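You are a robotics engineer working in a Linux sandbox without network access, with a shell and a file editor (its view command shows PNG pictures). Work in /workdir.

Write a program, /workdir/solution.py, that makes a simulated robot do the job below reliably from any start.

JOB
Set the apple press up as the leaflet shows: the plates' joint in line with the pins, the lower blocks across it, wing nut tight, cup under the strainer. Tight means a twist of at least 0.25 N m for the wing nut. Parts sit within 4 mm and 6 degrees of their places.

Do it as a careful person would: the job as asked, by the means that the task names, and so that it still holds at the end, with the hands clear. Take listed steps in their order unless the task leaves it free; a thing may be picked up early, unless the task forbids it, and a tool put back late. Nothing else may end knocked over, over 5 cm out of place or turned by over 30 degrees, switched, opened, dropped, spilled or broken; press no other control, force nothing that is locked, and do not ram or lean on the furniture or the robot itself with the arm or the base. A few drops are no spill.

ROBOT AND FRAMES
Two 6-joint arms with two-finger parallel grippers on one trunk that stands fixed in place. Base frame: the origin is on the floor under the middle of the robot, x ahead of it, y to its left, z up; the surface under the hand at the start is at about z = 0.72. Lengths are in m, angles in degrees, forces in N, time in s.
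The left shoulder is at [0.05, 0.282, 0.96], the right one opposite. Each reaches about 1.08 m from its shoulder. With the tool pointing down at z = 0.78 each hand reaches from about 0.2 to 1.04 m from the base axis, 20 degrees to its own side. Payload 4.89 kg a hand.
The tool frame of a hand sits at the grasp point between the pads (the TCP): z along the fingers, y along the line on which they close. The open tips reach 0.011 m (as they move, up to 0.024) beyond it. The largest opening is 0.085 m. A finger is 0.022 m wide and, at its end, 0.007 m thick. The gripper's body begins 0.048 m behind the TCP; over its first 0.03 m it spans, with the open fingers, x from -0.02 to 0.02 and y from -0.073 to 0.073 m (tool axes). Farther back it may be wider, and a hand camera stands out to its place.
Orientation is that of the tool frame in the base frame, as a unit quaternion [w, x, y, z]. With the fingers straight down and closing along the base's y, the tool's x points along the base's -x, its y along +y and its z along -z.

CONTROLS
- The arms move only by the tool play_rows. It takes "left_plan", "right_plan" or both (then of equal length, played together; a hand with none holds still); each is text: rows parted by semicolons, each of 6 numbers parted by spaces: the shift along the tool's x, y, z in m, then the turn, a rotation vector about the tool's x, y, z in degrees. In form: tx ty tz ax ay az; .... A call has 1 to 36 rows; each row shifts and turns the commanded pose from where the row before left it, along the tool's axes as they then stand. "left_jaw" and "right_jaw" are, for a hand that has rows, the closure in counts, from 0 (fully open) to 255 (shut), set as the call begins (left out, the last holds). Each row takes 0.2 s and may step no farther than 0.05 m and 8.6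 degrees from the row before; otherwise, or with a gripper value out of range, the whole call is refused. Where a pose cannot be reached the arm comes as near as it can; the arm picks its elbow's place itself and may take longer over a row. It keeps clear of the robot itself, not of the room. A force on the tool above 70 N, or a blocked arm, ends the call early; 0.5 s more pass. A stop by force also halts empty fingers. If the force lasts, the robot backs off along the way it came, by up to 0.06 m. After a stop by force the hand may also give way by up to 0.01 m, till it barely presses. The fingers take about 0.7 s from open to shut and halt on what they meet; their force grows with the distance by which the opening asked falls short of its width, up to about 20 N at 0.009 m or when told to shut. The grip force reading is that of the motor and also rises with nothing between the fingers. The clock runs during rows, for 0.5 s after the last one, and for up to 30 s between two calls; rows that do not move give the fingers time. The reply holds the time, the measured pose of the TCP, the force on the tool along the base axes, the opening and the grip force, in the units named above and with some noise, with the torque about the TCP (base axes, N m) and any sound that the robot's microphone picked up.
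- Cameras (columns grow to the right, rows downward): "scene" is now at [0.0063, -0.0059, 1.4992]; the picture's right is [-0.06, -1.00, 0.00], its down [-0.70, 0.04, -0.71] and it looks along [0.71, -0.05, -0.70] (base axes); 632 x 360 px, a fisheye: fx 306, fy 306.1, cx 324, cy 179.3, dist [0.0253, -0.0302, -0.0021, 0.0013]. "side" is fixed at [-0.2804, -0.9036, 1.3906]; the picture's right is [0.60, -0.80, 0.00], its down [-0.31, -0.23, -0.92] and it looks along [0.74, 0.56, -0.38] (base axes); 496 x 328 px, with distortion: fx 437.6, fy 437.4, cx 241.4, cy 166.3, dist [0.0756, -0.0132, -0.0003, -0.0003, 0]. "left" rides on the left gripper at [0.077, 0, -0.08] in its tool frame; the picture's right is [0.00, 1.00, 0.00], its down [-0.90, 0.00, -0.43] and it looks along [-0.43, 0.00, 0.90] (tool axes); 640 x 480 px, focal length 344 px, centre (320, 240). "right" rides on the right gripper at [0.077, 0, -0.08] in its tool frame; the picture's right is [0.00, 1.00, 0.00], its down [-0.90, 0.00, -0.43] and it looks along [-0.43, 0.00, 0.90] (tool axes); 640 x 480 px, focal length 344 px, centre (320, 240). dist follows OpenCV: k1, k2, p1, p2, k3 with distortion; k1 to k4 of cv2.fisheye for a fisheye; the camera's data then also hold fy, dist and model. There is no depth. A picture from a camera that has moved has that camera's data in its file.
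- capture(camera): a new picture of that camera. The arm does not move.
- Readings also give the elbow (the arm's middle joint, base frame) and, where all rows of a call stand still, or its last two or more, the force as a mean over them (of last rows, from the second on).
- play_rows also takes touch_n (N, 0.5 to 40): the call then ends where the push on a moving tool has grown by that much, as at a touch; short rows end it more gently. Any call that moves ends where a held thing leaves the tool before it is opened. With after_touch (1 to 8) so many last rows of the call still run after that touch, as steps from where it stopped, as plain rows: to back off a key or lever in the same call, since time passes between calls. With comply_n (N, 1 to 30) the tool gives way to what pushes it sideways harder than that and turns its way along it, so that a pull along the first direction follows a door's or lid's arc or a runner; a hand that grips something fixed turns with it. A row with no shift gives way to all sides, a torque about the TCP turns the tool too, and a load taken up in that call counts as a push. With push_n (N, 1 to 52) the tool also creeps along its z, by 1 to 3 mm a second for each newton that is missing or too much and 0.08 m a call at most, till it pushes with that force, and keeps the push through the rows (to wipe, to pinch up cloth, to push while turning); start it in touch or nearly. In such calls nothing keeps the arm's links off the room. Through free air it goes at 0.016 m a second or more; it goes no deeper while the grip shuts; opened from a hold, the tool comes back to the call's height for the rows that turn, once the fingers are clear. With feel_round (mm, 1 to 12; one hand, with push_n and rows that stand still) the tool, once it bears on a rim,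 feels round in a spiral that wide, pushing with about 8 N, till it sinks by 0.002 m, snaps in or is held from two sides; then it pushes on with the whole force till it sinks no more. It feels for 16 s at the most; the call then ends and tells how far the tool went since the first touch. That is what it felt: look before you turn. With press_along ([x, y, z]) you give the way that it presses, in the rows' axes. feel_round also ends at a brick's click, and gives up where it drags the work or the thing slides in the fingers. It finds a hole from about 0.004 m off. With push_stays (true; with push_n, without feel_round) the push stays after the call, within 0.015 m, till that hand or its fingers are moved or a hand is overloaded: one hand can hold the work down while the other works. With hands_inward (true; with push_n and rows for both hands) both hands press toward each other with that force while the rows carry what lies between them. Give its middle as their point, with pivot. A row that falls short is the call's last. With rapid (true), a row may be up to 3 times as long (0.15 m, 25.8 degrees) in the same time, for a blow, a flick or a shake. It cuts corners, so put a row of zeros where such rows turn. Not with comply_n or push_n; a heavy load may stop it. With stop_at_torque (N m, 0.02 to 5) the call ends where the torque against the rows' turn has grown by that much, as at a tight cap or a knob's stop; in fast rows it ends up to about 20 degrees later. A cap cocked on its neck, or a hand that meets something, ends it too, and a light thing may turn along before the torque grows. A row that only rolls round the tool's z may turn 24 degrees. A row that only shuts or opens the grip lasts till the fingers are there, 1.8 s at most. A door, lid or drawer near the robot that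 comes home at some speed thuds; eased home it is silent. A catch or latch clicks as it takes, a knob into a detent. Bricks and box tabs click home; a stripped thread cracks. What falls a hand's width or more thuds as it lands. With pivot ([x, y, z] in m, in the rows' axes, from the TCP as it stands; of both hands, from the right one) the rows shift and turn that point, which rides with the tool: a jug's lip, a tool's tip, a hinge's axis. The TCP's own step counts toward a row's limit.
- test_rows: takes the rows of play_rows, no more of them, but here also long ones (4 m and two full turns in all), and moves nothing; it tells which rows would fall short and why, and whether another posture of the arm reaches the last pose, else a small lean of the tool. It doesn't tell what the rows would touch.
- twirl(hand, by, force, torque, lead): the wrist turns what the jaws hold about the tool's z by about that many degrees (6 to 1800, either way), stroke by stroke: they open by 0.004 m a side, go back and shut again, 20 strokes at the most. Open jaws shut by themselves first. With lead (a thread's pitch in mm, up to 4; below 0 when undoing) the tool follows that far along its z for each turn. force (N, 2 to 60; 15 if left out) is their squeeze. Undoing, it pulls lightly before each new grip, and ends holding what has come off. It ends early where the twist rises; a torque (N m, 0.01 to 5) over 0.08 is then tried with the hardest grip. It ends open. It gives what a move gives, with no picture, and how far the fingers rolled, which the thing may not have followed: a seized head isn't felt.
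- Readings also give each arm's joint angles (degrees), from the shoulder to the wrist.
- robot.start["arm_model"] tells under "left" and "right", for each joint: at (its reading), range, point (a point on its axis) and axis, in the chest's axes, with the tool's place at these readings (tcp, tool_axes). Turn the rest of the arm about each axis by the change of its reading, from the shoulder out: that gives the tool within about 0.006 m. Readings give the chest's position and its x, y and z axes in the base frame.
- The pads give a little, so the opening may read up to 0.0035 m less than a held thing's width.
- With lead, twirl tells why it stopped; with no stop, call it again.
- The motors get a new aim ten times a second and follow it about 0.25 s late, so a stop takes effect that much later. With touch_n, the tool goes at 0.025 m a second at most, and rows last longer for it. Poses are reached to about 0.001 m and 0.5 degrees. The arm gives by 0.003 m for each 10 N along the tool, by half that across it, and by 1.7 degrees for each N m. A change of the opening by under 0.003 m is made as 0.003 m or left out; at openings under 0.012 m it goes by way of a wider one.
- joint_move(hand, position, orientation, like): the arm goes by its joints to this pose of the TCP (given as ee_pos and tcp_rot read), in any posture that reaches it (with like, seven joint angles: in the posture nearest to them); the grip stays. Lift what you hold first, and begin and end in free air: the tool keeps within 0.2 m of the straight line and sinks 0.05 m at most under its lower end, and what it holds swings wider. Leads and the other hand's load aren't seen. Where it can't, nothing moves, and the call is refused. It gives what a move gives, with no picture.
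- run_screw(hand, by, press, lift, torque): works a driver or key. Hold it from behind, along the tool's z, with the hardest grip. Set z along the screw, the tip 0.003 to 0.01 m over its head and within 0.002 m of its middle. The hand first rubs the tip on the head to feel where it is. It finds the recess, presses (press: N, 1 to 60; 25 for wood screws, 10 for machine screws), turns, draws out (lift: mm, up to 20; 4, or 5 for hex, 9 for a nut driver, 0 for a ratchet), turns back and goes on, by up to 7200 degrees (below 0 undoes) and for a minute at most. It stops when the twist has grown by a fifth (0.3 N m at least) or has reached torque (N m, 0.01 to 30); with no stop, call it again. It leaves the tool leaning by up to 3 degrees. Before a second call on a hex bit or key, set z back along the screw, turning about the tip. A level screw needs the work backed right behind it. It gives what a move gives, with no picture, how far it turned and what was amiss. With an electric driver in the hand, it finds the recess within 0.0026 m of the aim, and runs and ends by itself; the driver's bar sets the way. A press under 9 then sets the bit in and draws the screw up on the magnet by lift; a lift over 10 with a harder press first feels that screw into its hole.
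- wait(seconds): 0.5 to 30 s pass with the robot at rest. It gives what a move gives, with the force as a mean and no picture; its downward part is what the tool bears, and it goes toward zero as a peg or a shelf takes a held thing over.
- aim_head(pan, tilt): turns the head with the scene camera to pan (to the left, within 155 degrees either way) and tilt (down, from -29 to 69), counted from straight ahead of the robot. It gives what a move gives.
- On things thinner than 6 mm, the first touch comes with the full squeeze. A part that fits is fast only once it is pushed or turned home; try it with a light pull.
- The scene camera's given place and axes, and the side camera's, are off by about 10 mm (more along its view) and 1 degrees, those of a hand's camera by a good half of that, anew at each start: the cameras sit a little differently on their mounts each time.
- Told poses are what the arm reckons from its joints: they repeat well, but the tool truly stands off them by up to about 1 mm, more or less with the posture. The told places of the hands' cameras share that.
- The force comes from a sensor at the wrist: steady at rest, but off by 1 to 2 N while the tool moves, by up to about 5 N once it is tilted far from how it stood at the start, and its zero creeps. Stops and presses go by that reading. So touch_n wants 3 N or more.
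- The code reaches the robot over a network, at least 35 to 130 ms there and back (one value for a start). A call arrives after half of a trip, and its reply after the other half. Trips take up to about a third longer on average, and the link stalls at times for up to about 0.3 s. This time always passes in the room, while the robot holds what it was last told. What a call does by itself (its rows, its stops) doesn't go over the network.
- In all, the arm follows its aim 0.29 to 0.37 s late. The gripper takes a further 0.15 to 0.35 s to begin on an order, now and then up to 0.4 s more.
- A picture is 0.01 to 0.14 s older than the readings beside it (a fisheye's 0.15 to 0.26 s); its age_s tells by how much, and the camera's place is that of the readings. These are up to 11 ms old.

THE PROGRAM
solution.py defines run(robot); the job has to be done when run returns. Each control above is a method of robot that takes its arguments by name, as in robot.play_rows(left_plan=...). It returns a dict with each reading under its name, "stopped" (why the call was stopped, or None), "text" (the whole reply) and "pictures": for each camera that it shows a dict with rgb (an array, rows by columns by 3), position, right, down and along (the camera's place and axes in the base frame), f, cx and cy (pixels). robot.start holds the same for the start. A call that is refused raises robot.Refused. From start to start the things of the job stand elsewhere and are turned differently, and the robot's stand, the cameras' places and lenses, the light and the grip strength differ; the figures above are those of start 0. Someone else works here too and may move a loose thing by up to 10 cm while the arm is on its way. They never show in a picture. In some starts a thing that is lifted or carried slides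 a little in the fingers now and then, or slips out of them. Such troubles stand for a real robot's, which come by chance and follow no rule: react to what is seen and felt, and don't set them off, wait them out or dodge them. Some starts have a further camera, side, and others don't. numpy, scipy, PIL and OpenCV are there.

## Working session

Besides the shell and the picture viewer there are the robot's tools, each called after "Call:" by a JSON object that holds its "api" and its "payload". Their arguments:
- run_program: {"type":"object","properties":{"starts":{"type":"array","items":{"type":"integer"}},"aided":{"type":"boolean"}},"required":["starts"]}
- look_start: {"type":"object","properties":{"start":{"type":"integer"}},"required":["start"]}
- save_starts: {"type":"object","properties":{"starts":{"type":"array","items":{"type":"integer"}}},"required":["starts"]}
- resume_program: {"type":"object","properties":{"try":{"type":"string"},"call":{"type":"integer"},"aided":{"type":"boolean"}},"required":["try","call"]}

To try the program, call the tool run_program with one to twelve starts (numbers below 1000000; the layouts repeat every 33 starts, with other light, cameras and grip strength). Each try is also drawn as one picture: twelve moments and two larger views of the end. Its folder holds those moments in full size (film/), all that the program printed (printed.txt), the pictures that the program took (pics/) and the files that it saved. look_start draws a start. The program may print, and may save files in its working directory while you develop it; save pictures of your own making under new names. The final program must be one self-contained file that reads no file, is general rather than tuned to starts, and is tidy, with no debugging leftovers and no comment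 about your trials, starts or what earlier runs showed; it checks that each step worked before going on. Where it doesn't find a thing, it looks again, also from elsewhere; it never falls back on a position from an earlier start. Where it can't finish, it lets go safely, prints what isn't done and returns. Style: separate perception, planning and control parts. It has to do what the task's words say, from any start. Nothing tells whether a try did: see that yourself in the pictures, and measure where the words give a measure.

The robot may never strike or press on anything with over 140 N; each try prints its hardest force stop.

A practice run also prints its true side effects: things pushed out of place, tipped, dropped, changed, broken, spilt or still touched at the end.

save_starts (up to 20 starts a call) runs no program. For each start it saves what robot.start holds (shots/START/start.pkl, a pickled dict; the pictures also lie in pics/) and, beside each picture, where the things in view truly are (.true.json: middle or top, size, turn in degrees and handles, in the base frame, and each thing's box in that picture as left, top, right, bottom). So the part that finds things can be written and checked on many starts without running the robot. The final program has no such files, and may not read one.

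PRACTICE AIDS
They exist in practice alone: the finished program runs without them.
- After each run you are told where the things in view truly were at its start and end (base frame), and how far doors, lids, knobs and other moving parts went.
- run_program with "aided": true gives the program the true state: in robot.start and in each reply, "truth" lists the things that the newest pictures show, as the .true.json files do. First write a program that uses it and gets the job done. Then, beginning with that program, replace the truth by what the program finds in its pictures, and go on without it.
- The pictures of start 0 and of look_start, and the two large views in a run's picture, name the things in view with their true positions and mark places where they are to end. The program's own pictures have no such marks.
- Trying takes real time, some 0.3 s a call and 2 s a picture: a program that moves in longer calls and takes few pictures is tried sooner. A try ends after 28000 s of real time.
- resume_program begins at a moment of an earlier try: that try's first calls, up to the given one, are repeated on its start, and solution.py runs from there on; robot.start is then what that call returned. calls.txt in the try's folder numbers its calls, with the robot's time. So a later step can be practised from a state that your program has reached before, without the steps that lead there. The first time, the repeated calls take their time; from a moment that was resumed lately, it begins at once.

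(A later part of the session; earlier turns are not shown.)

```bash
cd /workdir; cat src/b_models.py src/c_edges.py
```

```text
# =============================================================================
# Models of the things, each in its own frame with z = 0 at its foot
# =============================================================================

PAINTS = {  # colours as shares of the table's; None where they cannot be foretold
    "table": (1.0, 1.0, 1.0), "red": (0.67, 0.22, 0.2), "iron": (0.17, 0.17, 0.18),
    "oak": (0.67, 0.49, 0.33), "stave": (0.67, 0.49, 0.33), "beech": (0.78, 0.61, 0.39), "walnut": (0.42, 0.3, 0.22),
    "green": (0.42, 0.58, 0.46), "pulp": (0.72, 0.54, 0.26),
    "ink": (0.3, 0.22, 0.15), "pad": (0.55, 0.56, 0.62), "rubber": (0.2, 0.2, 0.2),
    "brass": None, "steel": None, "mesh": None, "enamel": None, "paper": None, "print": None, "unknown": None,
}

LUG_OFFSET, RING_OFFSET, SCREW_TOP, THREAD_PITCH = 0.086, 0.143, 0.2485, 0.002
BOARD = [box("stave", (-0.110, 0.200), (-0.105, 0.105), (0, 0.010), 0.006),
         Round("ink", 0.0328, 0.010, 0.0105, 0.0312, (RING_OFFSET, 0), 0.005)]
FRAME = [
    *[Round("red", 0.009, 0.010, 0.087, at=0.096 * heading(a), spacing=0) for a in (60, 180, 300)],
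    Round("red", 0.104, 0.0885, 0.1015, 0.100, spacing=0.006),
    Round("red", 0.101, 0.0865, 0.0905, spacing=0),
    box("red", (0.100, 0.120), (-0.013, 0.013), (0.0765, 0.0985), 0),
    Round("red", 0.024, 0.0755, 0.0805, 0.018, (RING_OFFSET, 0)),
    Round("stave", 0.0754, 0.0905, 0.1645, 0.067, spacing=0, roomy=True),
    Round("iron", 0.077, 0.1445, 0.1565, 0.0754, spacing=0.006, roomy=True),
    Round("iron", 0.077, 0.1055, 0.1175, 0.0754, spacing=0.006),
    Round("pulp", 0.067, 0.0905, 0.145, spacing=0),
    Round("steel", 0.0078, 0.145, 0.2435, spacing=0.004),
    Round("steel", 0.005, 0.2435, SCREW_TOP, spacing=0),
    *[Round("iron", 0.0073, z, z + 0.012, 0.004, (s * LUG_OFFSET, 0), 0.002, roomy=True)
      for s in (1, -1) for z in (0.1055, 0.1445)],
]
PRESS = BOARD + FRAME  # on the screw's axis, x toward the ring

STAND = [Prism("paper", [(-0.097, 0), (0.097, 0), (0.06, 0.268), (0.057, 0.268)], -0.216, 0.216, spacing=0)]
DRAWINGS = [box("print", (x0 / 1000, x1 / 1000), (y0 / 1000, y1 / 1000), (0, 0.002), 0) for x0, x1, y0, y1 in (
    (-195, -115, 200, 255), (-85, -20, 200, 240), (15, 80, 200, 245), (120, 190, 190, 240),
    (-185, -120, 100, 150), (-85, -20, 100, 145), (20, 85, 100, 130), (125, 185, 100, 145),
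    (-203, -125, 10, 70), (-100, -35, 15, 65), (20, 85, 20, 75), (108, 200, 15, 77))]


def leaflet_bodies(at):
    """The leaflet on its stand: x along its lower edge, y away from the reader."""
    return [(STAND, at @ pose(rotation=np.array([[0, 0, 1.0], [1, 0, 0], [0, 1, 0]]))),
            (DRAWINGS, at @ pose((0, -0.097, 0), (60, 0, 0)))]


KNOB_OFFSET = 0.038
HALF_DISC = [0.064 * heading(a) for a in np.linspace(0.9, 179.1, 25)]
SHAPES = {
    "pin": [Round("brass", 0.0069, 0.0517, 0.0656, spacing=0.0015), Round("steel", 0.003, 0.0012, 0.0515, spacing=0.002)],
    "holder": [box("walnut", (-0.045, 0.045), (-0.020, 0.020), (0, 0.034))],
    "plate": [Prism("beech", [*HALF_DISC, (-0.010, 0.001), (-0.010, 0.010), (0.010, 0.010), (0.010, 0.001)],
                    0, 0.014, rectangle(-0.010, 0.010, -0.010, 0.010)),
              Round("walnut", 0.007, 0.014, 0.0316, at=(0, KNOB_OFFSET), spacing=0.002)],
    "block": [box("oak", (-0.0447, 0.0447), (-0.0107, 0.0107), (0, 0.0217))],
    "disc": [Round("iron", 0.045, 0, 0.006, 0.009), Round("iron", 0.019, 0.006, 0.018, 0.009, spacing=0.002)],
    "washer": [Round("brass", 0.017, 0, 0.0089, 0.0088, spacing=0.0015)],
    "nut": [Round("red", 0.016, 0, 0.024, 0.0075, spacing=0.002),
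            box("red", (0.015, 0.0395), (-0.004, 0.004), (0.0085, 0.029), 0.002),
            box("red", (-0.0395, -0.015), (-0.004, 0.004), (0.0085, 0.029), 0.002)],
    "strainer": [Round("mesh", 0.0165, 0.02, 0.0208, spacing=0.002), Round("steel", 0.0215, 0.0122, 0.021, 0.0165),
                 Round("mesh", 0.0135, 0, 0.02, spacing=0.004)],
    "cup": [Round("green", 0.0273, 0.0474, 0.0483, 0.0256, spacing=0.002),
            *[Round("enamel", 0.0245 + 0.07 * z, z, z + 0.009, 0.0232 + 0.07 * z, seamless=True)
              for z in np.arange(0.0024, 0.04, 0.009)],
            Round("enamel", 0.024, 0.0005, 0.0009)],
}
COUNTS = {"holder": 1, "plate": 2, "block": 4, "disc": 1, "nut": 1, "cup": 1, "washer": 1, "pin": 2, "strainer": 1}
PERIODS = {"holder": 180, "plate": 360, "block": 180, "nut": 180}  # the turn after which a thing looks the same


@dataclass(eq=False)
class Rest:
    """A way in which a thing rests on a level surface."""
    at: np.ndarray
    period: float  # the turn after which it looks the same; 0 for any
    paint: str  # what tells it from above

    @classmethod
    def tipped(cls, kind, rotation, period=360, paint=None):
        """The rest of a thing that is so turned, with its middle over the origin."""
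        shape, at = SHAPES[kind], pose(rotation=rotation)
        x, y, _ = carry(at, middle_of(shape))
        return cls(shifted(at, -x, -y, -carry(at, corners_of(shape))[:, 2].min()), period, paint or shape[0].paint)


UPRIGHT = {kind: Rest(upright(z=0.004 if kind == "pin" else 0), PERIODS.get(kind, 0), shape[0].paint)
           for kind, shape in SHAPES.items()}
OVERTURNED = {  # how else a thing may rest after a fall
    "pin": [Rest.tipped("pin", (0, 85, 0))],
    "block": [Rest.tipped("block", (0, 90, 0), 90)],
    "nut": [Rest.tipped("nut", turn((90, 0, 0)) @ turn((0, 0, roll))) for roll in (18, -18)],
    "strainer": [Rest.tipped("strainer", (0, 57, 0)), Rest.tipped("strainer", (0, 180, 0), 0)],
    "cup": [Rest.tipped("cup", (0, 85.5, 0), paint="enamel"), Rest.tipped("cup", (0, 180, 0), 0, "enamel")],
}

WIDEST = 0.085  # the largest opening of a hand


def tip_reach(gap):
    """How far the finger tips stand out beyond the TCP at an opening."""
    return float(np.sqrt(0.05715 ** 2 - (gap / 2 - 0.0051) ** 2) - 0.0322)


PAD_FACE = [(-0.011, -0.0375), (0.011, -0.0375), (0.011, -0.003), (0.009, 0), (-0.009, 0), (-0.011, -0.003)]
PAD = [Prism("rubber", PAD_FACE, 0, 0.0015, spacing=0.002), Prism("pad", PAD_FACE, 0.0015, 0.007, spacing=0.002)]
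FINGER_BACK = [box("unknown", (-0.008, 0.008), (-0.040, -0.004), (0.007, 0.017), 0),
               box("unknown", (-0.016, 0.016), (-0.070, -0.036), (0.003, 0.022), 0),
               box("unknown", (-0.022, 0.022), (-0.110, -0.046), (0.018, 0.060), 0),
               box("unknown", (-0.022, 0.022), (-0.110, -0.060), (-0.012, 0.018), 0)]


def finger_poses(tool, gap):
    """The frames of both fingers: at the tip, y along the finger, z outward from the pad's face."""
    return [tool @ pose((0, s * (gap / 2 + 0.0003), tip_reach(gap)), np.array([[-s, 0, 0], [0, 0, s], [0, 1, 0]], float))
            for s in (1, -1)]


def finger_bodies(tool, gap):
    return [(shape, at) for at in finger_poses(tool, gap) for shape in (PAD, FINGER_BACK)]


# =============================================================================
# Perception: fitting models to the edges in a picture
# =============================================================================

CAMERA_IN_TOOL = pose((0.077, 0, -0.08), np.array([[0, -0.90229, -0.43113], [1, 0, 0], [0, -0.43113, 0.90229]]))
PAINT_NAMES = list(PAINTS)
PAINT_COLOURS = np.array([PAINTS[name] or (np.nan,) * 3 for name in PAINT_NAMES])
UNKNOWN = PAINT_NAMES.index("unknown")


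def mount_pose(values):
    """A camera's offset from its told place, from millimetres and degrees."""
    return pose(np.asarray(values[:3]) / 1000, values[3:6])


@dataclass
class Lens:
    """What has been learnt about a camera."""
    mount: np.ndarray = field(default_factory=lambda: np.eye(4))  # its offset from its told place
    drift: np.ndarray = field(default_factory=lambda: np.eye(4))  # takes its arm's reckoning to that of the other arm
    white: np.ndarray = None  # the table's colour in its pictures


class View:
    """A picture with its camera. gap is the opening of the hand that carries the camera, if one does."""

    def __init__(self, picture, lens, gap=None):
        self.lens, self.gap = lens, gap
        axes = Rotation.from_matrix(np.c_[picture["right"], picture["down"], picture["along"]]).as_matrix()
        self.given = pose(picture["position"], axes)
        self.focal, self.middle = picture["f"], np.array([picture["cx"], picture["cy"]]) - 0.5
        self.rgb = picture["rgb"]
        if picture.get("model") == "fisheye":
            fisheye = self.matrix
            self.middle = np.array([450.0, 250.0])
            self.rgb = cv2.fisheye.undistortImage(self.rgb, fisheye, np.array(picture["dist"]), Knew=self.matrix,
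                                                  new_size=(900, 500))
        self.size = np.array(self.rgb.shape[1::-1])

    @property
    def told(self):
        return self.lens.drift @ self.given

    @property
    def tool(self):
        return self.told @ inverse(CAMERA_IN_TOOL)

    @property
    def camera(self):
        return self.told @ self.lens.mount

    @property
    def matrix(self):
        return np.array([[self.focal, 0, self.middle[0]], [0, self.focal, self.middle[1]], [0, 0, 1.0]])

    @property
    def image(self):
        """The colours as shares of the table's."""
        white = table_colour(self.rgb) if self.lens.white is None else self.lens.white
        return cv2.GaussianBlur(self.rgb.astype(np.float32), (0, 0), 0.6) / white.astype(np.float32)

    def pixels(self, points):
        """Pixels of points that are given in the camera's frame."""
        return self.focal * points[..., :2] / np.maximum(points[..., 2:], 1e-3) + self.middle

    def rays(self, pixels, camera):
        flat = (pixels - self.middle) / self.focal
        return unit(np.c_[flat, np.ones(len(flat))]) @ camera[:3, :3].T

    def fingers(self):
        return [] if self.gap is None else finger_bodies(self.tool, self.gap)

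    def clear(self, bodies):
        """A mask of the picture: 1 away from its border, the fingers and the bodies."""
        columns, rows = self.size // 4
        pixels = np.stack(np.meshgrid(np.arange(columns), np.arange(rows)), -1).reshape(-1, 2) * 4 + 1.5
        depth, _ = cast(self.camera[:3, 3], self.rays(pixels, self.camera), [*self.fingers(), *bodies])
        free = np.isinf(depth).reshape(rows, columns) & self.rgb[:4 * rows:4, :4 * columns:4].any(2)
        free = cv2.erode(free.astype(np.float32), np.ones((3, 3)), borderValue=0)
        return cv2.resize(free, tuple(map(int, self.size)))


def table_colour(rgb):
    """The commonest light colour of a picture."""
    pixels = rgb[::4, ::4].reshape(-1, 3).astype(float)
    lightness = pixels.min(1)
    return np.median(pixels[lightness >= np.percentile(lightness, 70)], axis=0)


def cast(eye, rays, bodies):
    """Distance and paint of what rays meet first among bodies, each a shape and a pose."""
    depth, paint = np.full(len(rays), np.inf), np.zeros(len(rays), int)
    for shape, at in bodies:
        local_eye, local_rays = carry(inverse(at), eye), rays @ at[:3, :3]
        for solid in shape:
            reach = solid.hit(local_eye, local_rays)
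            nearer = reach < depth
            depth[nearer], paint[nearer] = reach[nearer], PAINT_NAMES.index(solid.paint)
    return depth, paint


def sample(image, pixels):
    pixels = pixels.astype(np.float32)
    return cv2.remap(image, pixels[..., 0], pixels[..., 1], cv2.INTER_LINEAR, borderMode=cv2.BORDER_REPLICATE)


class Trace:
    """The visible edge points of one body in one view, and the steps in colour found across them."""

    def __init__(self, view, image, camera, body, bodies, span):
        shape, at = body
        eye = camera[:3, 3]
        edges = [(*edge, k, j) for k, solid in enumerate(shape)
                 for j, edge in enumerate(solid.edges(carry(inverse(at), eye)))]
        points, tangents = (np.vstack([edge[i] for edge in edges]) for i in (0, 1))
        source = np.vstack([np.tile(edge[2:], (len(edge[0]), 1)) for edge in edges])
        seen = carry(inverse(camera) @ at, points)
        pixels = view.pixels(seen)
        along = view.pixels(carry(inverse(camera) @ at, points + 0.001 * tangents)) - pixels
        rays = carry(at, points) - eye
        reach = np.linalg.norm(rays, axis=1)
        keep = (seen[:, 2] > 0.03) & (pixels > 4).all(1) & (pixels < view.size - 5).all(1)
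        keep &= np.linalg.norm(along, axis=1) * reach > 0.0002 * view.focal
        keep[keep] = cast(eye, unit(rays[keep]), bodies)[0] > reach[keep] - 0.0008
        along = unit(along[keep])
        normals = np.c_[-along[:, 1], along[:, 0]]
        ahead, behind = (cast(eye, view.rays(pixels[keep] + s * normals, camera), bodies)[1] for s in (0.8, -0.8))
        clear = (ahead != UNKNOWN) & (behind != UNKNOWN)
        keep[keep] = clear
        self.view, self.points, self.source, self.pixels = view, points[keep], source[keep], pixels[keep]
        self.normals = normals[clear]
        self.contrast = (PAINT_COLOURS[ahead] - PAINT_COLOURS[behind])[clear]
        self.outline = (ahead != behind)[clear]
        self.offsets = np.arange(-span - 1, span + 1.01, 0.5)
        self.steps = self.strengths = np.zeros((len(self.points), 1))
        if len(self.points):
            self.search(image, along[clear])

    def search(self, image, along):
        """Notes place and strength of every step in colour of the expected kind across each point."""
        grid = self.pixels[:, None] + self.offsets[None, :, None] * self.normals[:, None]
        profile = sum(sample(image, grid + s * along[:, None]) for s in (-1.2, 0, 1.2)) / 3
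        light = np.clip(profile.mean(2).max(1), 0.5, 1)
        slope = (profile[:, 2:] - profile[:, :-2]) / light[:, None, None]
        known = np.nan_to_num(np.linalg.norm(self.contrast, axis=1)) > 0.2
        signed = np.einsum("nsc,nc->ns", slope, unit(np.nan_to_num(self.contrast)))
        response = np.where(known[:, None], signed, np.linalg.norm(slope, axis=2))
        left, mid, right = response[:, :-2], response[:, 1:-1], response[:, 2:]
        peak = (mid > left) & (mid >= right) & (mid > 0.015)
        self.steps = self.offsets[2:-2] + 0.25 * (left - right) / np.minimum(left - 2 * mid + right, -1e-9) * peak
        strength = np.where(peak, mid, 0)
        self.strengths = strength ** 2 / (strength ** 2 + 0.07 ** 2) * np.where(self.outline, 1, 0.5)[:, None]

    def moved(self, body_in_camera):
        """How far each point has moved across its edge, in pixels."""
        return ((self.view.pixels(carry(body_in_camera, self.points)) - self.pixels) * self.normals).sum(1)

    def matches(self, moved, width):
        """The likeliest step for each point, and its weight."""
        likely = self.strengths * np.exp(-0.5 * ((self.steps - moved[:, None]) / width) ** 2)
        best = likely.argmax(1)[:, None]
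        return np.take_along_axis(self.steps, best, 1)[:, 0], np.take_along_axis(likely, best, 1)[:, 0]


@dataclass
class Fit:
    values: np.ndarray
    support: float  # how much of the visible outline lies on edges of the picture, 0 to 1
    points: int  # how many outline points were visible
    traces: list


def fit_edges(views, stage, start, spread, spans, context=()):
    """Finds the values for which stage(values, view), a camera pose and bodies, agrees best with the views.

    spread tells how far each value may lie from start; spans are the search widths in pixels, round by round.
    """
    start, spread = np.array(start, float), np.array(spread, float)
    values, images = start.copy(), [view.image for view in views]

    def motions(trial):
        staged = [stage(trial, view) for view in views]
        placed = [inverse(camera) @ at for camera, bodies in staged for _, at in bodies]
        return [trace.moved(at) for trace, at in zip(traces, placed)]

    def matched(moved, width):
        pairs = [trace.matches(part, width) for trace, part in zip(traces, moved)]
        return (np.concatenate(column) for column in zip(*pairs))

    for span in spans:
        traces = []
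        for view, image in zip(views, images):
            camera, bodies = stage(values, view)
            others = [body for body in view.fingers() if not any(body[0] is shape for shape, _ in bodies)]
            traces += [Trace(view, image, camera, body, [*bodies, *context, *others], span) for body in bodies]
        cuts = np.cumsum([len(trace.points) for trace in traces])[:-1]
        slopes = np.array([np.concatenate(motions(values + 0.01 * step)) / 0.01 for step in np.diag(spread)]).T
        change = np.zeros(len(values))
        for width in np.geomspace(span / 2, max(span / 5, 0.7), 8):
            targets, weights = matched(np.split(slopes @ change, cuts), width)
            weighted = slopes.T * weights / max(1.5, width ** 2)
            change = np.linalg.solve(weighted @ slopes + np.eye(len(values)),
                                     weighted @ targets - (values - start) / spread)
        values = values + change * spread
    _, weights = matched(motions(values), 1.2)
    outline = np.concatenate([trace.outline for trace in traces])
    return Fit(values, float(weights[outline].sum() / max(outline.sum(), 1)), int(outline.sum()), traces)
```

```bash
cd /workdir; cat src/g_plans.py | head -330
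```

```text
# =============================================================================
# Planning: seats, holds, carries and views
# =============================================================================

WIDTHS = {"pin": 0.015, "plate": 0.014, "block": 0.022, "disc": 0.038, "washer": 0.034, "nut": 0.032,
          "strainer": 0.043, "cup": 0.055}
GRIP_HEIGHTS = {  # how far down the fingers come beside a part; the usual height first
    "pin": (0.054, 0.0565), "plate": (0.016, 0.020), "block": (0.008, 0.012), "disc": (0.0078, 0.0105),
    "washer": (0.0018,), "nut": (0.005, 0.0125), "strainer": (0.0138,), "cup": (0.016, 0.025)}
WING_SPAN = 0.078  # the width of a nut that lies on its side
OPENING, RELEASE = 0.013, 0.007  # how much wider than a thing the jaws are to take it, and to let it go
HOVER, LIFT, RETREAT = 0.07, 0.04, 0.055
THREAD_START, NUT_HOME = 0.2425, 0.230  # the heights of the nut's foot as it takes the thread, and when it is tight
THREAD_STROKE = 70  # how far the holding hand starts it
CRANK_RADIUS, WING_LEAD = 0.033, 25  # where the fingers push a wing, and how far it then is ahead of them


@dataclass(eq=False)
class Seat:
    """Where a part is to go. Each way is a list of offsets that lead to it, all in the press's frame."""
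    name: str
    kind: str
    at: np.ndarray
    ways: list
    period: float = 0  # the turn after which the part sits just as well; 0 for any
    slack: float = 0  # the part is let go so far above the seat
    leeway: float = 0.006  # a part that touches less than so far above that point has gone in
    stroke: float = 0  # the part is then turned so far clockwise
    threaded: bool = False  # a hole or the screw keeps the part in line
    covered: bool = False  # the hand has to leave the way it came
    final: bool = True

    def miss(self, press, at):
        """How far a part at a pose is from the seat, as a share of what the job allows."""
        off = inverse(variant_like(press @ self.at, at, self.period)) @ at
        middle = middle_of(SHAPES[self.kind])
        shift = (carry(off, middle) - middle) * ((0.6, 0.6, 0.8) if self.threaded else 1)
        return max(length(shift) / 0.004, length(turn_of(off)) / 6)


def from_outside(angle, out, rise):
    return [[(*(out * heading(angle)), rise + 0.012), (0, 0, rise)]]


def from_sides(angle, aside, out, rise):
    """Ways that ask for less reach than the one from outside."""
    return [[(*(out * heading(angle) + aside * heading(angle + side)), rise + 0.012), (*(out * heading(angle)), rise), (0, 0, rise)]
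            for side in (90, -90)]


def on_screw(name, kind, z, **more):
    ways = [[(0, 0, SCREW_TOP + 0.018 - z), (0, 0, SCREW_TOP + 0.004 - z)]]
    return Seat(name, kind, upright(z=z), ways, leeway=max(THREAD_START - 0.004 - z, 0.0028), threaded=True, **more)


def stopover(part):
    """How a part is put down on the way. An upturned strainer is let go leaning, so that it tips onto its side."""
    if part.kind == "strainer" and lean_of(part.at) > 120:
        return Rest.tipped(part.kind, (0, 74, 0))
    lying = part.kind == "pin" or (part.kind == "cup" and lean_of(part.at) > 45)
    return OVERTURNED[part.kind][0] if lying else UPRIGHT[part.kind]


def on_table(kind, at, period):
    return Seat(f"the {kind} on a free spot", kind, at, [[(0, 0, HOVER), (0, 0, 0.016)]], period and 360,
                leeway=HOVER, final=False)


STEPS = [  # in the leaflet's order
    [Seat(f"the pin {side} the spout", "pin", upright(x, 0, 0.105), [[(0, 0, 0.076), (0, 0, 0.056)]],
          slack=0.005, leeway=0.004, threaded=True)
     for side, x in (("by", LUG_OFFSET), ("opposite", -LUG_OFFSET))],
    [Seat(f"the {side} half plate", "plate", upright(0, 0, 0.145, yaw),
          from_outside(yaw + 90, 0.035, 0.03) + from_sides(yaw + 90, 0.1, 0.011, 0.031), 360)
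     for side, yaw in (("rear", 0), ("front", 180))],
    [Seat(f"the {side} lower block", "block", upright(*(0.033 * heading(a)), 0.159, 90), from_outside(a, 0.025, 0.024), 180)
     for side, a in (("right", 0), ("left", 180))],
    [Seat(f"the {side} upper block", "block", upright(*(0.033 * heading(a)), 0.181, 0),
          from_outside(a, 0.025, 0.012) + from_sides(a, 0.08, 0, 0.008), 180)
     for side, a in (("rear", 90), ("front", 270))],
    [on_screw("the pressure disc", "disc", 0.203)],
    [on_screw("the washer", "washer", 0.221)],
    [on_screw("the wing nut", "nut", THREAD_START, stroke=THREAD_STROKE)],
    [Seat("the strainer", "strainer", upright(RING_OFFSET, 0, 0.0685), from_outside(0, 0.025, 0.034))],
    [Seat("the cup", "cup", upright(RING_OFFSET, 0, 0.012),
          [[(*(0.085 * heading(a)), 0.028), (*(0.07 * heading(a)), 0.0035), (0, 0, 0.0035)] for a in (-75, -50, -25, 0, 25, 50)],
          covered=True)],
]


@dataclass
class Hold:
    """How the tool stands in a part's frame while it holds the part."""
    tool: np.ndarray
    contact: np.ndarray
    cost: float
    width: float
    cramped: bool = False

    @property
    def gap(self):
        """The opening with which the hand comes down."""
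        return min(self.width + (RELEASE if self.cramped else OPENING), WIDEST)


def hold_from_above(width, place, yaw, pitch, lead, cost=0.0, cramped=False):
    """A hold with the fingers down to a place; if they lean, their tips are so much ahead of it."""
    ahead = place[:2] + lead * np.clip(pitch / 25, -1, 1) * heading(yaw)
    tip = (*ahead, place[2] + 0.011 * abs(np.sin(np.radians(pitch))))
    cost += (pitch / (32 if pitch > 0 or cramped else 22)) ** 2
    return Hold(tip_pose(tip, yaw, pitch, width), np.add(place, (0, 0, 0.005)), cost, width, cramped)


def righting_holds(part):
    """The holds for a part that lies so that none of its usual ones is open; else None."""
    if part.kind == "nut" and lean_of(part.at) > 60:
        yaw = bearing(part.at[2, :2])
        return [hold_from_above(WING_SPAN, (0, 0, 0.004), yaw, pitch, 0.006, cramped=True)
                for pitch in range(-60, 61, 5)]
    if part.kind in ("strainer", "cup") and lean_of(part.at) > 120:
        height = corners_of(SHAPES[part.kind])[:, 2].max()
        flip, place = pose((0, 0, height), (180, 0, 0)), (0, 0, max(height - 0.032, 0.0015))
        holds = [hold_from_above(WIDTHS[part.kind], place, yaw, pitch, 0.002, cramped=True)
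                 for yaw in (0, 180) for pitch in range(-44, 65, 4)]
        return [replace(hold, tool=flip @ hold.tool, contact=carry(flip, hold.contact)) for hold in holds]
    return None


@cache
def holds_of(kind, cramped=False):
    """The ways to hold a kind of part, but for those that follow from its symmetry.

    The set for cramped places is finer, leans farther, and comes down with a narrower opening.
    """
    width = WIDTHS[kind]

    def hold(x, y, lowest, yaw, pitch, lead=0.007, cost=0.0):
        return hold_from_above(width, (x, y, lowest), yaw, pitch, lead, cost, cramped)

    def lying(x, z, pitch, cost):
        return Hold(tip_pose((x, 0, z), 0, pitch, width), np.array([0, 0, 0.058]), cost, width, cramped)

    pitches = range(-60, 61, 6) if cramped else (-25, -12, 0, 10, 20, 30, 40, 48)
    heights = GRIP_HEIGHTS[kind] if cramped or kind in ("pin", "cup") else GRIP_HEIGHTS[kind][:1]
    yaws = (0, 5, 10) if cramped else (0,)
    if kind == "pin":
        holds = [hold(0, 0, z, yaw, pitch, cost=120 * (z - heights[0])) for z in heights for yaw in yaws for pitch in pitches]
        holds += [lying(x, z, pitch, (pitch / 32) ** 2)
                  for x, z, pitch in ((-0.002, 0.052, 42), (-0.001, 0.0525, 52), (0.0005, 0.054, 62))]
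        more = [lying(x - 0.011 * abs(np.sin(np.radians(lean))), 0.058 + along + 0.006 * np.clip(lean / 30, -1, 1),
                      85 + lean, (lean / 32) ** 2 + 50 * abs(along) - 200 * (x - 0.0048))
                for x in (0.0048, 0.002) for lean in range(-56, 57, 8) for along in (-0.006, 0, 0.006) if cramped]
        return holds + more + [replace(hold, tool=hold.tool @ upright(yaw=180)) for hold in more]
    if kind == "plate":
        return [hold(0, KNOB_OFFSET, z, yaw + step, pitch, 0.005)
                for z in heights for yaw in yaws for step in range(0, 360, 15) for pitch in (*pitches, 55)]
    if kind == "block":
        return [hold(x, 0, z, 0, pitch, 0, 0.6 * (x / 0.03) ** 2) for z in heights for x in np.arange(-0.033, 0.034, 0.0055)
                for pitch in (*pitches, 55) if abs(x - 0.008 * np.tan(np.radians(pitch))) < 0.0345]
    if kind == "cup":
        pitches = (*pitches, *range(68, 125, 8)) if cramped else (*pitches[2:], 56)
        return [hold(0, 0, z, yaw, pitch, 0.009, -0.5 * (pitch / 32) ** 2)
                for z in heights for yaw in yaws for pitch in pitches]
    if kind == "nut" and cramped:
        yaws = (-15, 0, 15)
    return [hold(0, 0, z, yaw, pitch) for z in heights for yaw in yaws for pitch in pitches]


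def tools_of(holds):
    return np.array([hold.tool for hold in holds])


def variants(at, period):
    """The poses that are as good as one, for a thing that is the same after a turn about its own axis."""
    return np.array([at @ upright(yaw=yaw) for yaw in np.arange(0, 360, period or 15)])


def variant_like(at, other, period):
    """The variant of a pose that is most like another pose."""
    yaw = yaw_of(inverse(at) @ other)
    return at @ upright(yaw=yaw - wrapped(yaw, period) if period else yaw)


def stations(seat, press, goal, way):
    """The poses that a part takes along a way to its goal, in the base frame."""
    return [shifted(goal, *(press[:3, :3] @ offset)) for offset in [*way, (0, 0, seat.slack)]]


@dataclass
class Carry:
    """How an arm takes a part to a seat. source and goal are poses of the part."""
    arm: object
    part: Part
    hold: Hold
    source: np.ndarray
    seat: Seat
    goal: np.ndarray
    way: list
    cost: float
    gripped: np.ndarray = None  # the pose of the part in the tool's frame, as the fingers shut on it
    held: np.ndarray = None  # that pose as it is reckoned now

    def route(self, press):
        """The poses of the tool along the way."""
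        return [at @ inverse(self.held) for at in stations(self.seat, press, self.goal, self.way)]

    def way_out(self, press, tool):
        """The poses by which the empty hand leaves the seat."""
        return self.route(press)[-2::-1] if self.seat.covered else [tool @ pose((0, 0, -RETREAT))]


@dataclass
class Crank:
    """How an arm's shut fingers go round the screw behind a wing of the nut. Turns count clockwise from the start."""
    arm: object
    nut: np.ndarray  # the pose of the nut at the start
    home: float  # the height at which it is due to tighten
    yaw: float
    pitch: float

    @property
    def centre(self):
        return self.nut[:2, 3]

    @property
    def start(self):
        """The bearing from the screw at which the fingers come down: midway between the wings, on the near side."""
        return self.yaw + 180 + wrapped(yaw_of(self.nut) + 90 - self.yaw, 180)

    @property
    def travel(self):
        return 360 * (self.nut[2, 3] - self.home) / THREAD_PITCH

    def nut_at(self, turned):
        spun = turned - 90 + WING_LEAD
        return shifted(self.nut @ upright(yaw=-spun), z=-min(spun, self.travel) / 360 * THREAD_PITCH)

    def tool(self, turned, rise=0.0):
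        place = self.centre + CRANK_RADIUS * heading(self.start - turned)
        return tip_pose((*place, self.nut_at(turned)[2, 3] + 0.0192 + rise), self.yaw, self.pitch, 0)

    def turn(self, tool):
        """How far a tool has gone round, but for whole turns."""
        return self.start - bearing(carry(tool, (0, 0, tip_reach(0)))[:2] - self.centre)


class Planner:
    """Chooses among arms, holds and ways by what the scene leaves free."""

    def __init__(self, scene, arms):
        self.scene, self.arms = scene, arms
        self.homes = {arm: home_pose(arm.kinematics, scene.press) for arm in arms}

    def partner_body(self, arm):
        """The room that the other arm takes up. While one arm moves, the other is at home, unless it holds a part."""
        other = arm.partner
        return resting_body(other.kinematics, other.aim if other.holding else self.homes[other])

    def obstacles(self, arm, but=None):
        return Obstacles(self.scene.press, [*self.scene.bodies(but), TRUNK], [self.partner_body(arm)])

    def headroom(self, but=None):
        """How high over the table a hand travels, since the loose things may have been moved."""
        tops = [carry(part.at, corners_of(SHAPES[part.kind]))[:, 2].max() - self.scene.floor
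                for part in self.scene.loose() if part is not but]
        return min(max([0.035, *tops]), 0.07) + 0.012

    def travel(self, arm, start, end, gap, part=None, held=None):
        """A path for a hand that is empty or holds a part; None if there is none."""
        obstacles = self.obstacles(arm, part)
        for cramped in (False, True):
            more = gripper_cloud(arm.gap, cramped) if part is None else load_cloud(SHAPES[part.kind], held)
            path = plan_travel(arm.kinematics, obstacles, start, end, np.vstack([gripper_cloud(gap, cramped), more]),
                               0.075 if part is None else self.headroom(part), stay_low=part is not None)
            if path is not None:
                return path
        return None

    @staticmethod
    def costs(arm, tools, cloud=None, obstacles=None):
        """The cost of each of many sequences of tool poses: strain and lack of room. Without obstacles, strain alone."""
        flat = tools.reshape(-1, 4, 4)
        strain, roll, balls = arm.kinematics.solve(flat)
        costs = strain.reshape(tools.shape[:-2]).max(-1)
        costs[np.ptp(roll.reshape(tools.shape[:-2]), axis=-1) > 150] = np.inf
        if obstacles is not None:
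            count, reached = tools.shape[-3], np.flatnonzero(np.isfinite(costs))
            for some in np.array_split(reached, len(reached) // 60 + 1) if len(reached) else []:
                rows = (some[:, None] * count + np.arange(count)).ravel()
                clouds = np.concatenate([spread_out(flat[rows], cloud), balls[rows]], axis=1)
                room = obstacles.clearance(clouds).reshape(-1, count).min(1)
                costs.flat[some] += np.where(room > 0, 1.5 * (1 - room / obstacles.FAR) ** 2, np.inf)
        return costs

    def pick_costs(self, arm, sources, holds, obstacles):
        """Costs by source and hold."""
        grasps = sources[:, None] @ tools_of(holds)
        tools = np.array([pose((0, 0, z)) for z in (0, 0.025, HOVER)]) @ grasps[:, :, None]
        steep = np.where(grasps[..., 2, 2] < -0.45, 0, np.inf)
        cloud = gripper_cloud(holds[0].gap, holds[0].cramped)
        return self.costs(arm, tools, cloud, obstacles) + steep + [hold.cost for hold in holds]

    def still_free(self, plan):
        """Whether the hand can still come down on the part of a carry."""
        obstacles = self.obstacles(plan.arm, plan.part)
        tools = np.array([shifted(plan.source @ plan.hold.tool, z=z) for z in (0, 0.025, HOVER)])
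        return np.isfinite(self.costs(plan.arm, tools[None], gripper_cloud(plan.hold.gap, True), obstacles)[0])

    def cramped_holds(self, part):
        """The best of the finer holds by which either arm can take a part."""
        holds, sources, chosen = holds_of(part.kind, cramped=True), variants(part.at, PERIODS.get(part.kind, 0)), set()
        for arm in self.arms:
            costs = self.pick_costs(arm, sources, holds, self.obstacles(arm, part)).min(0)
            chosen.update(k for k in np.argsort(costs)[:30] if np.isfinite(costs[k]))
        return [holds[k] for k in sorted(chosen)]

    def place_options(self, arm, seat, holds, obstacles):
        """For each of some holds, the least cost at a seat; with its goal and way."""
        tools, cloud = tools_of(holds), gripper_cloud(min(holds[0].width + RELEASE, WIDEST))
        options = [(goal, way) for goal in variants(self.scene.press @ seat.at, seat.period) for way in seat.ways]
        costs = []
        for goal, way in options:
            route = stations(seat, self.scene.press, goal, way)
            route += [blend(*route[:2], 0.5), *(goal @ upright(yaw=-share * seat.stroke) for share in (0.5, 1) if seat.stroke)]
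            paths = np.array(route) @ tools[:, None]
            if seat.covered:
                outward = unit(self.scene.press[:2, :2] @ way[0][:2])
                extra = np.where(unit(paths[:, 0, :2, 0]) @ outward < 0.97, np.inf, 0)
            else:
                last = goal @ upright(yaw=-seat.stroke) @ tools
```

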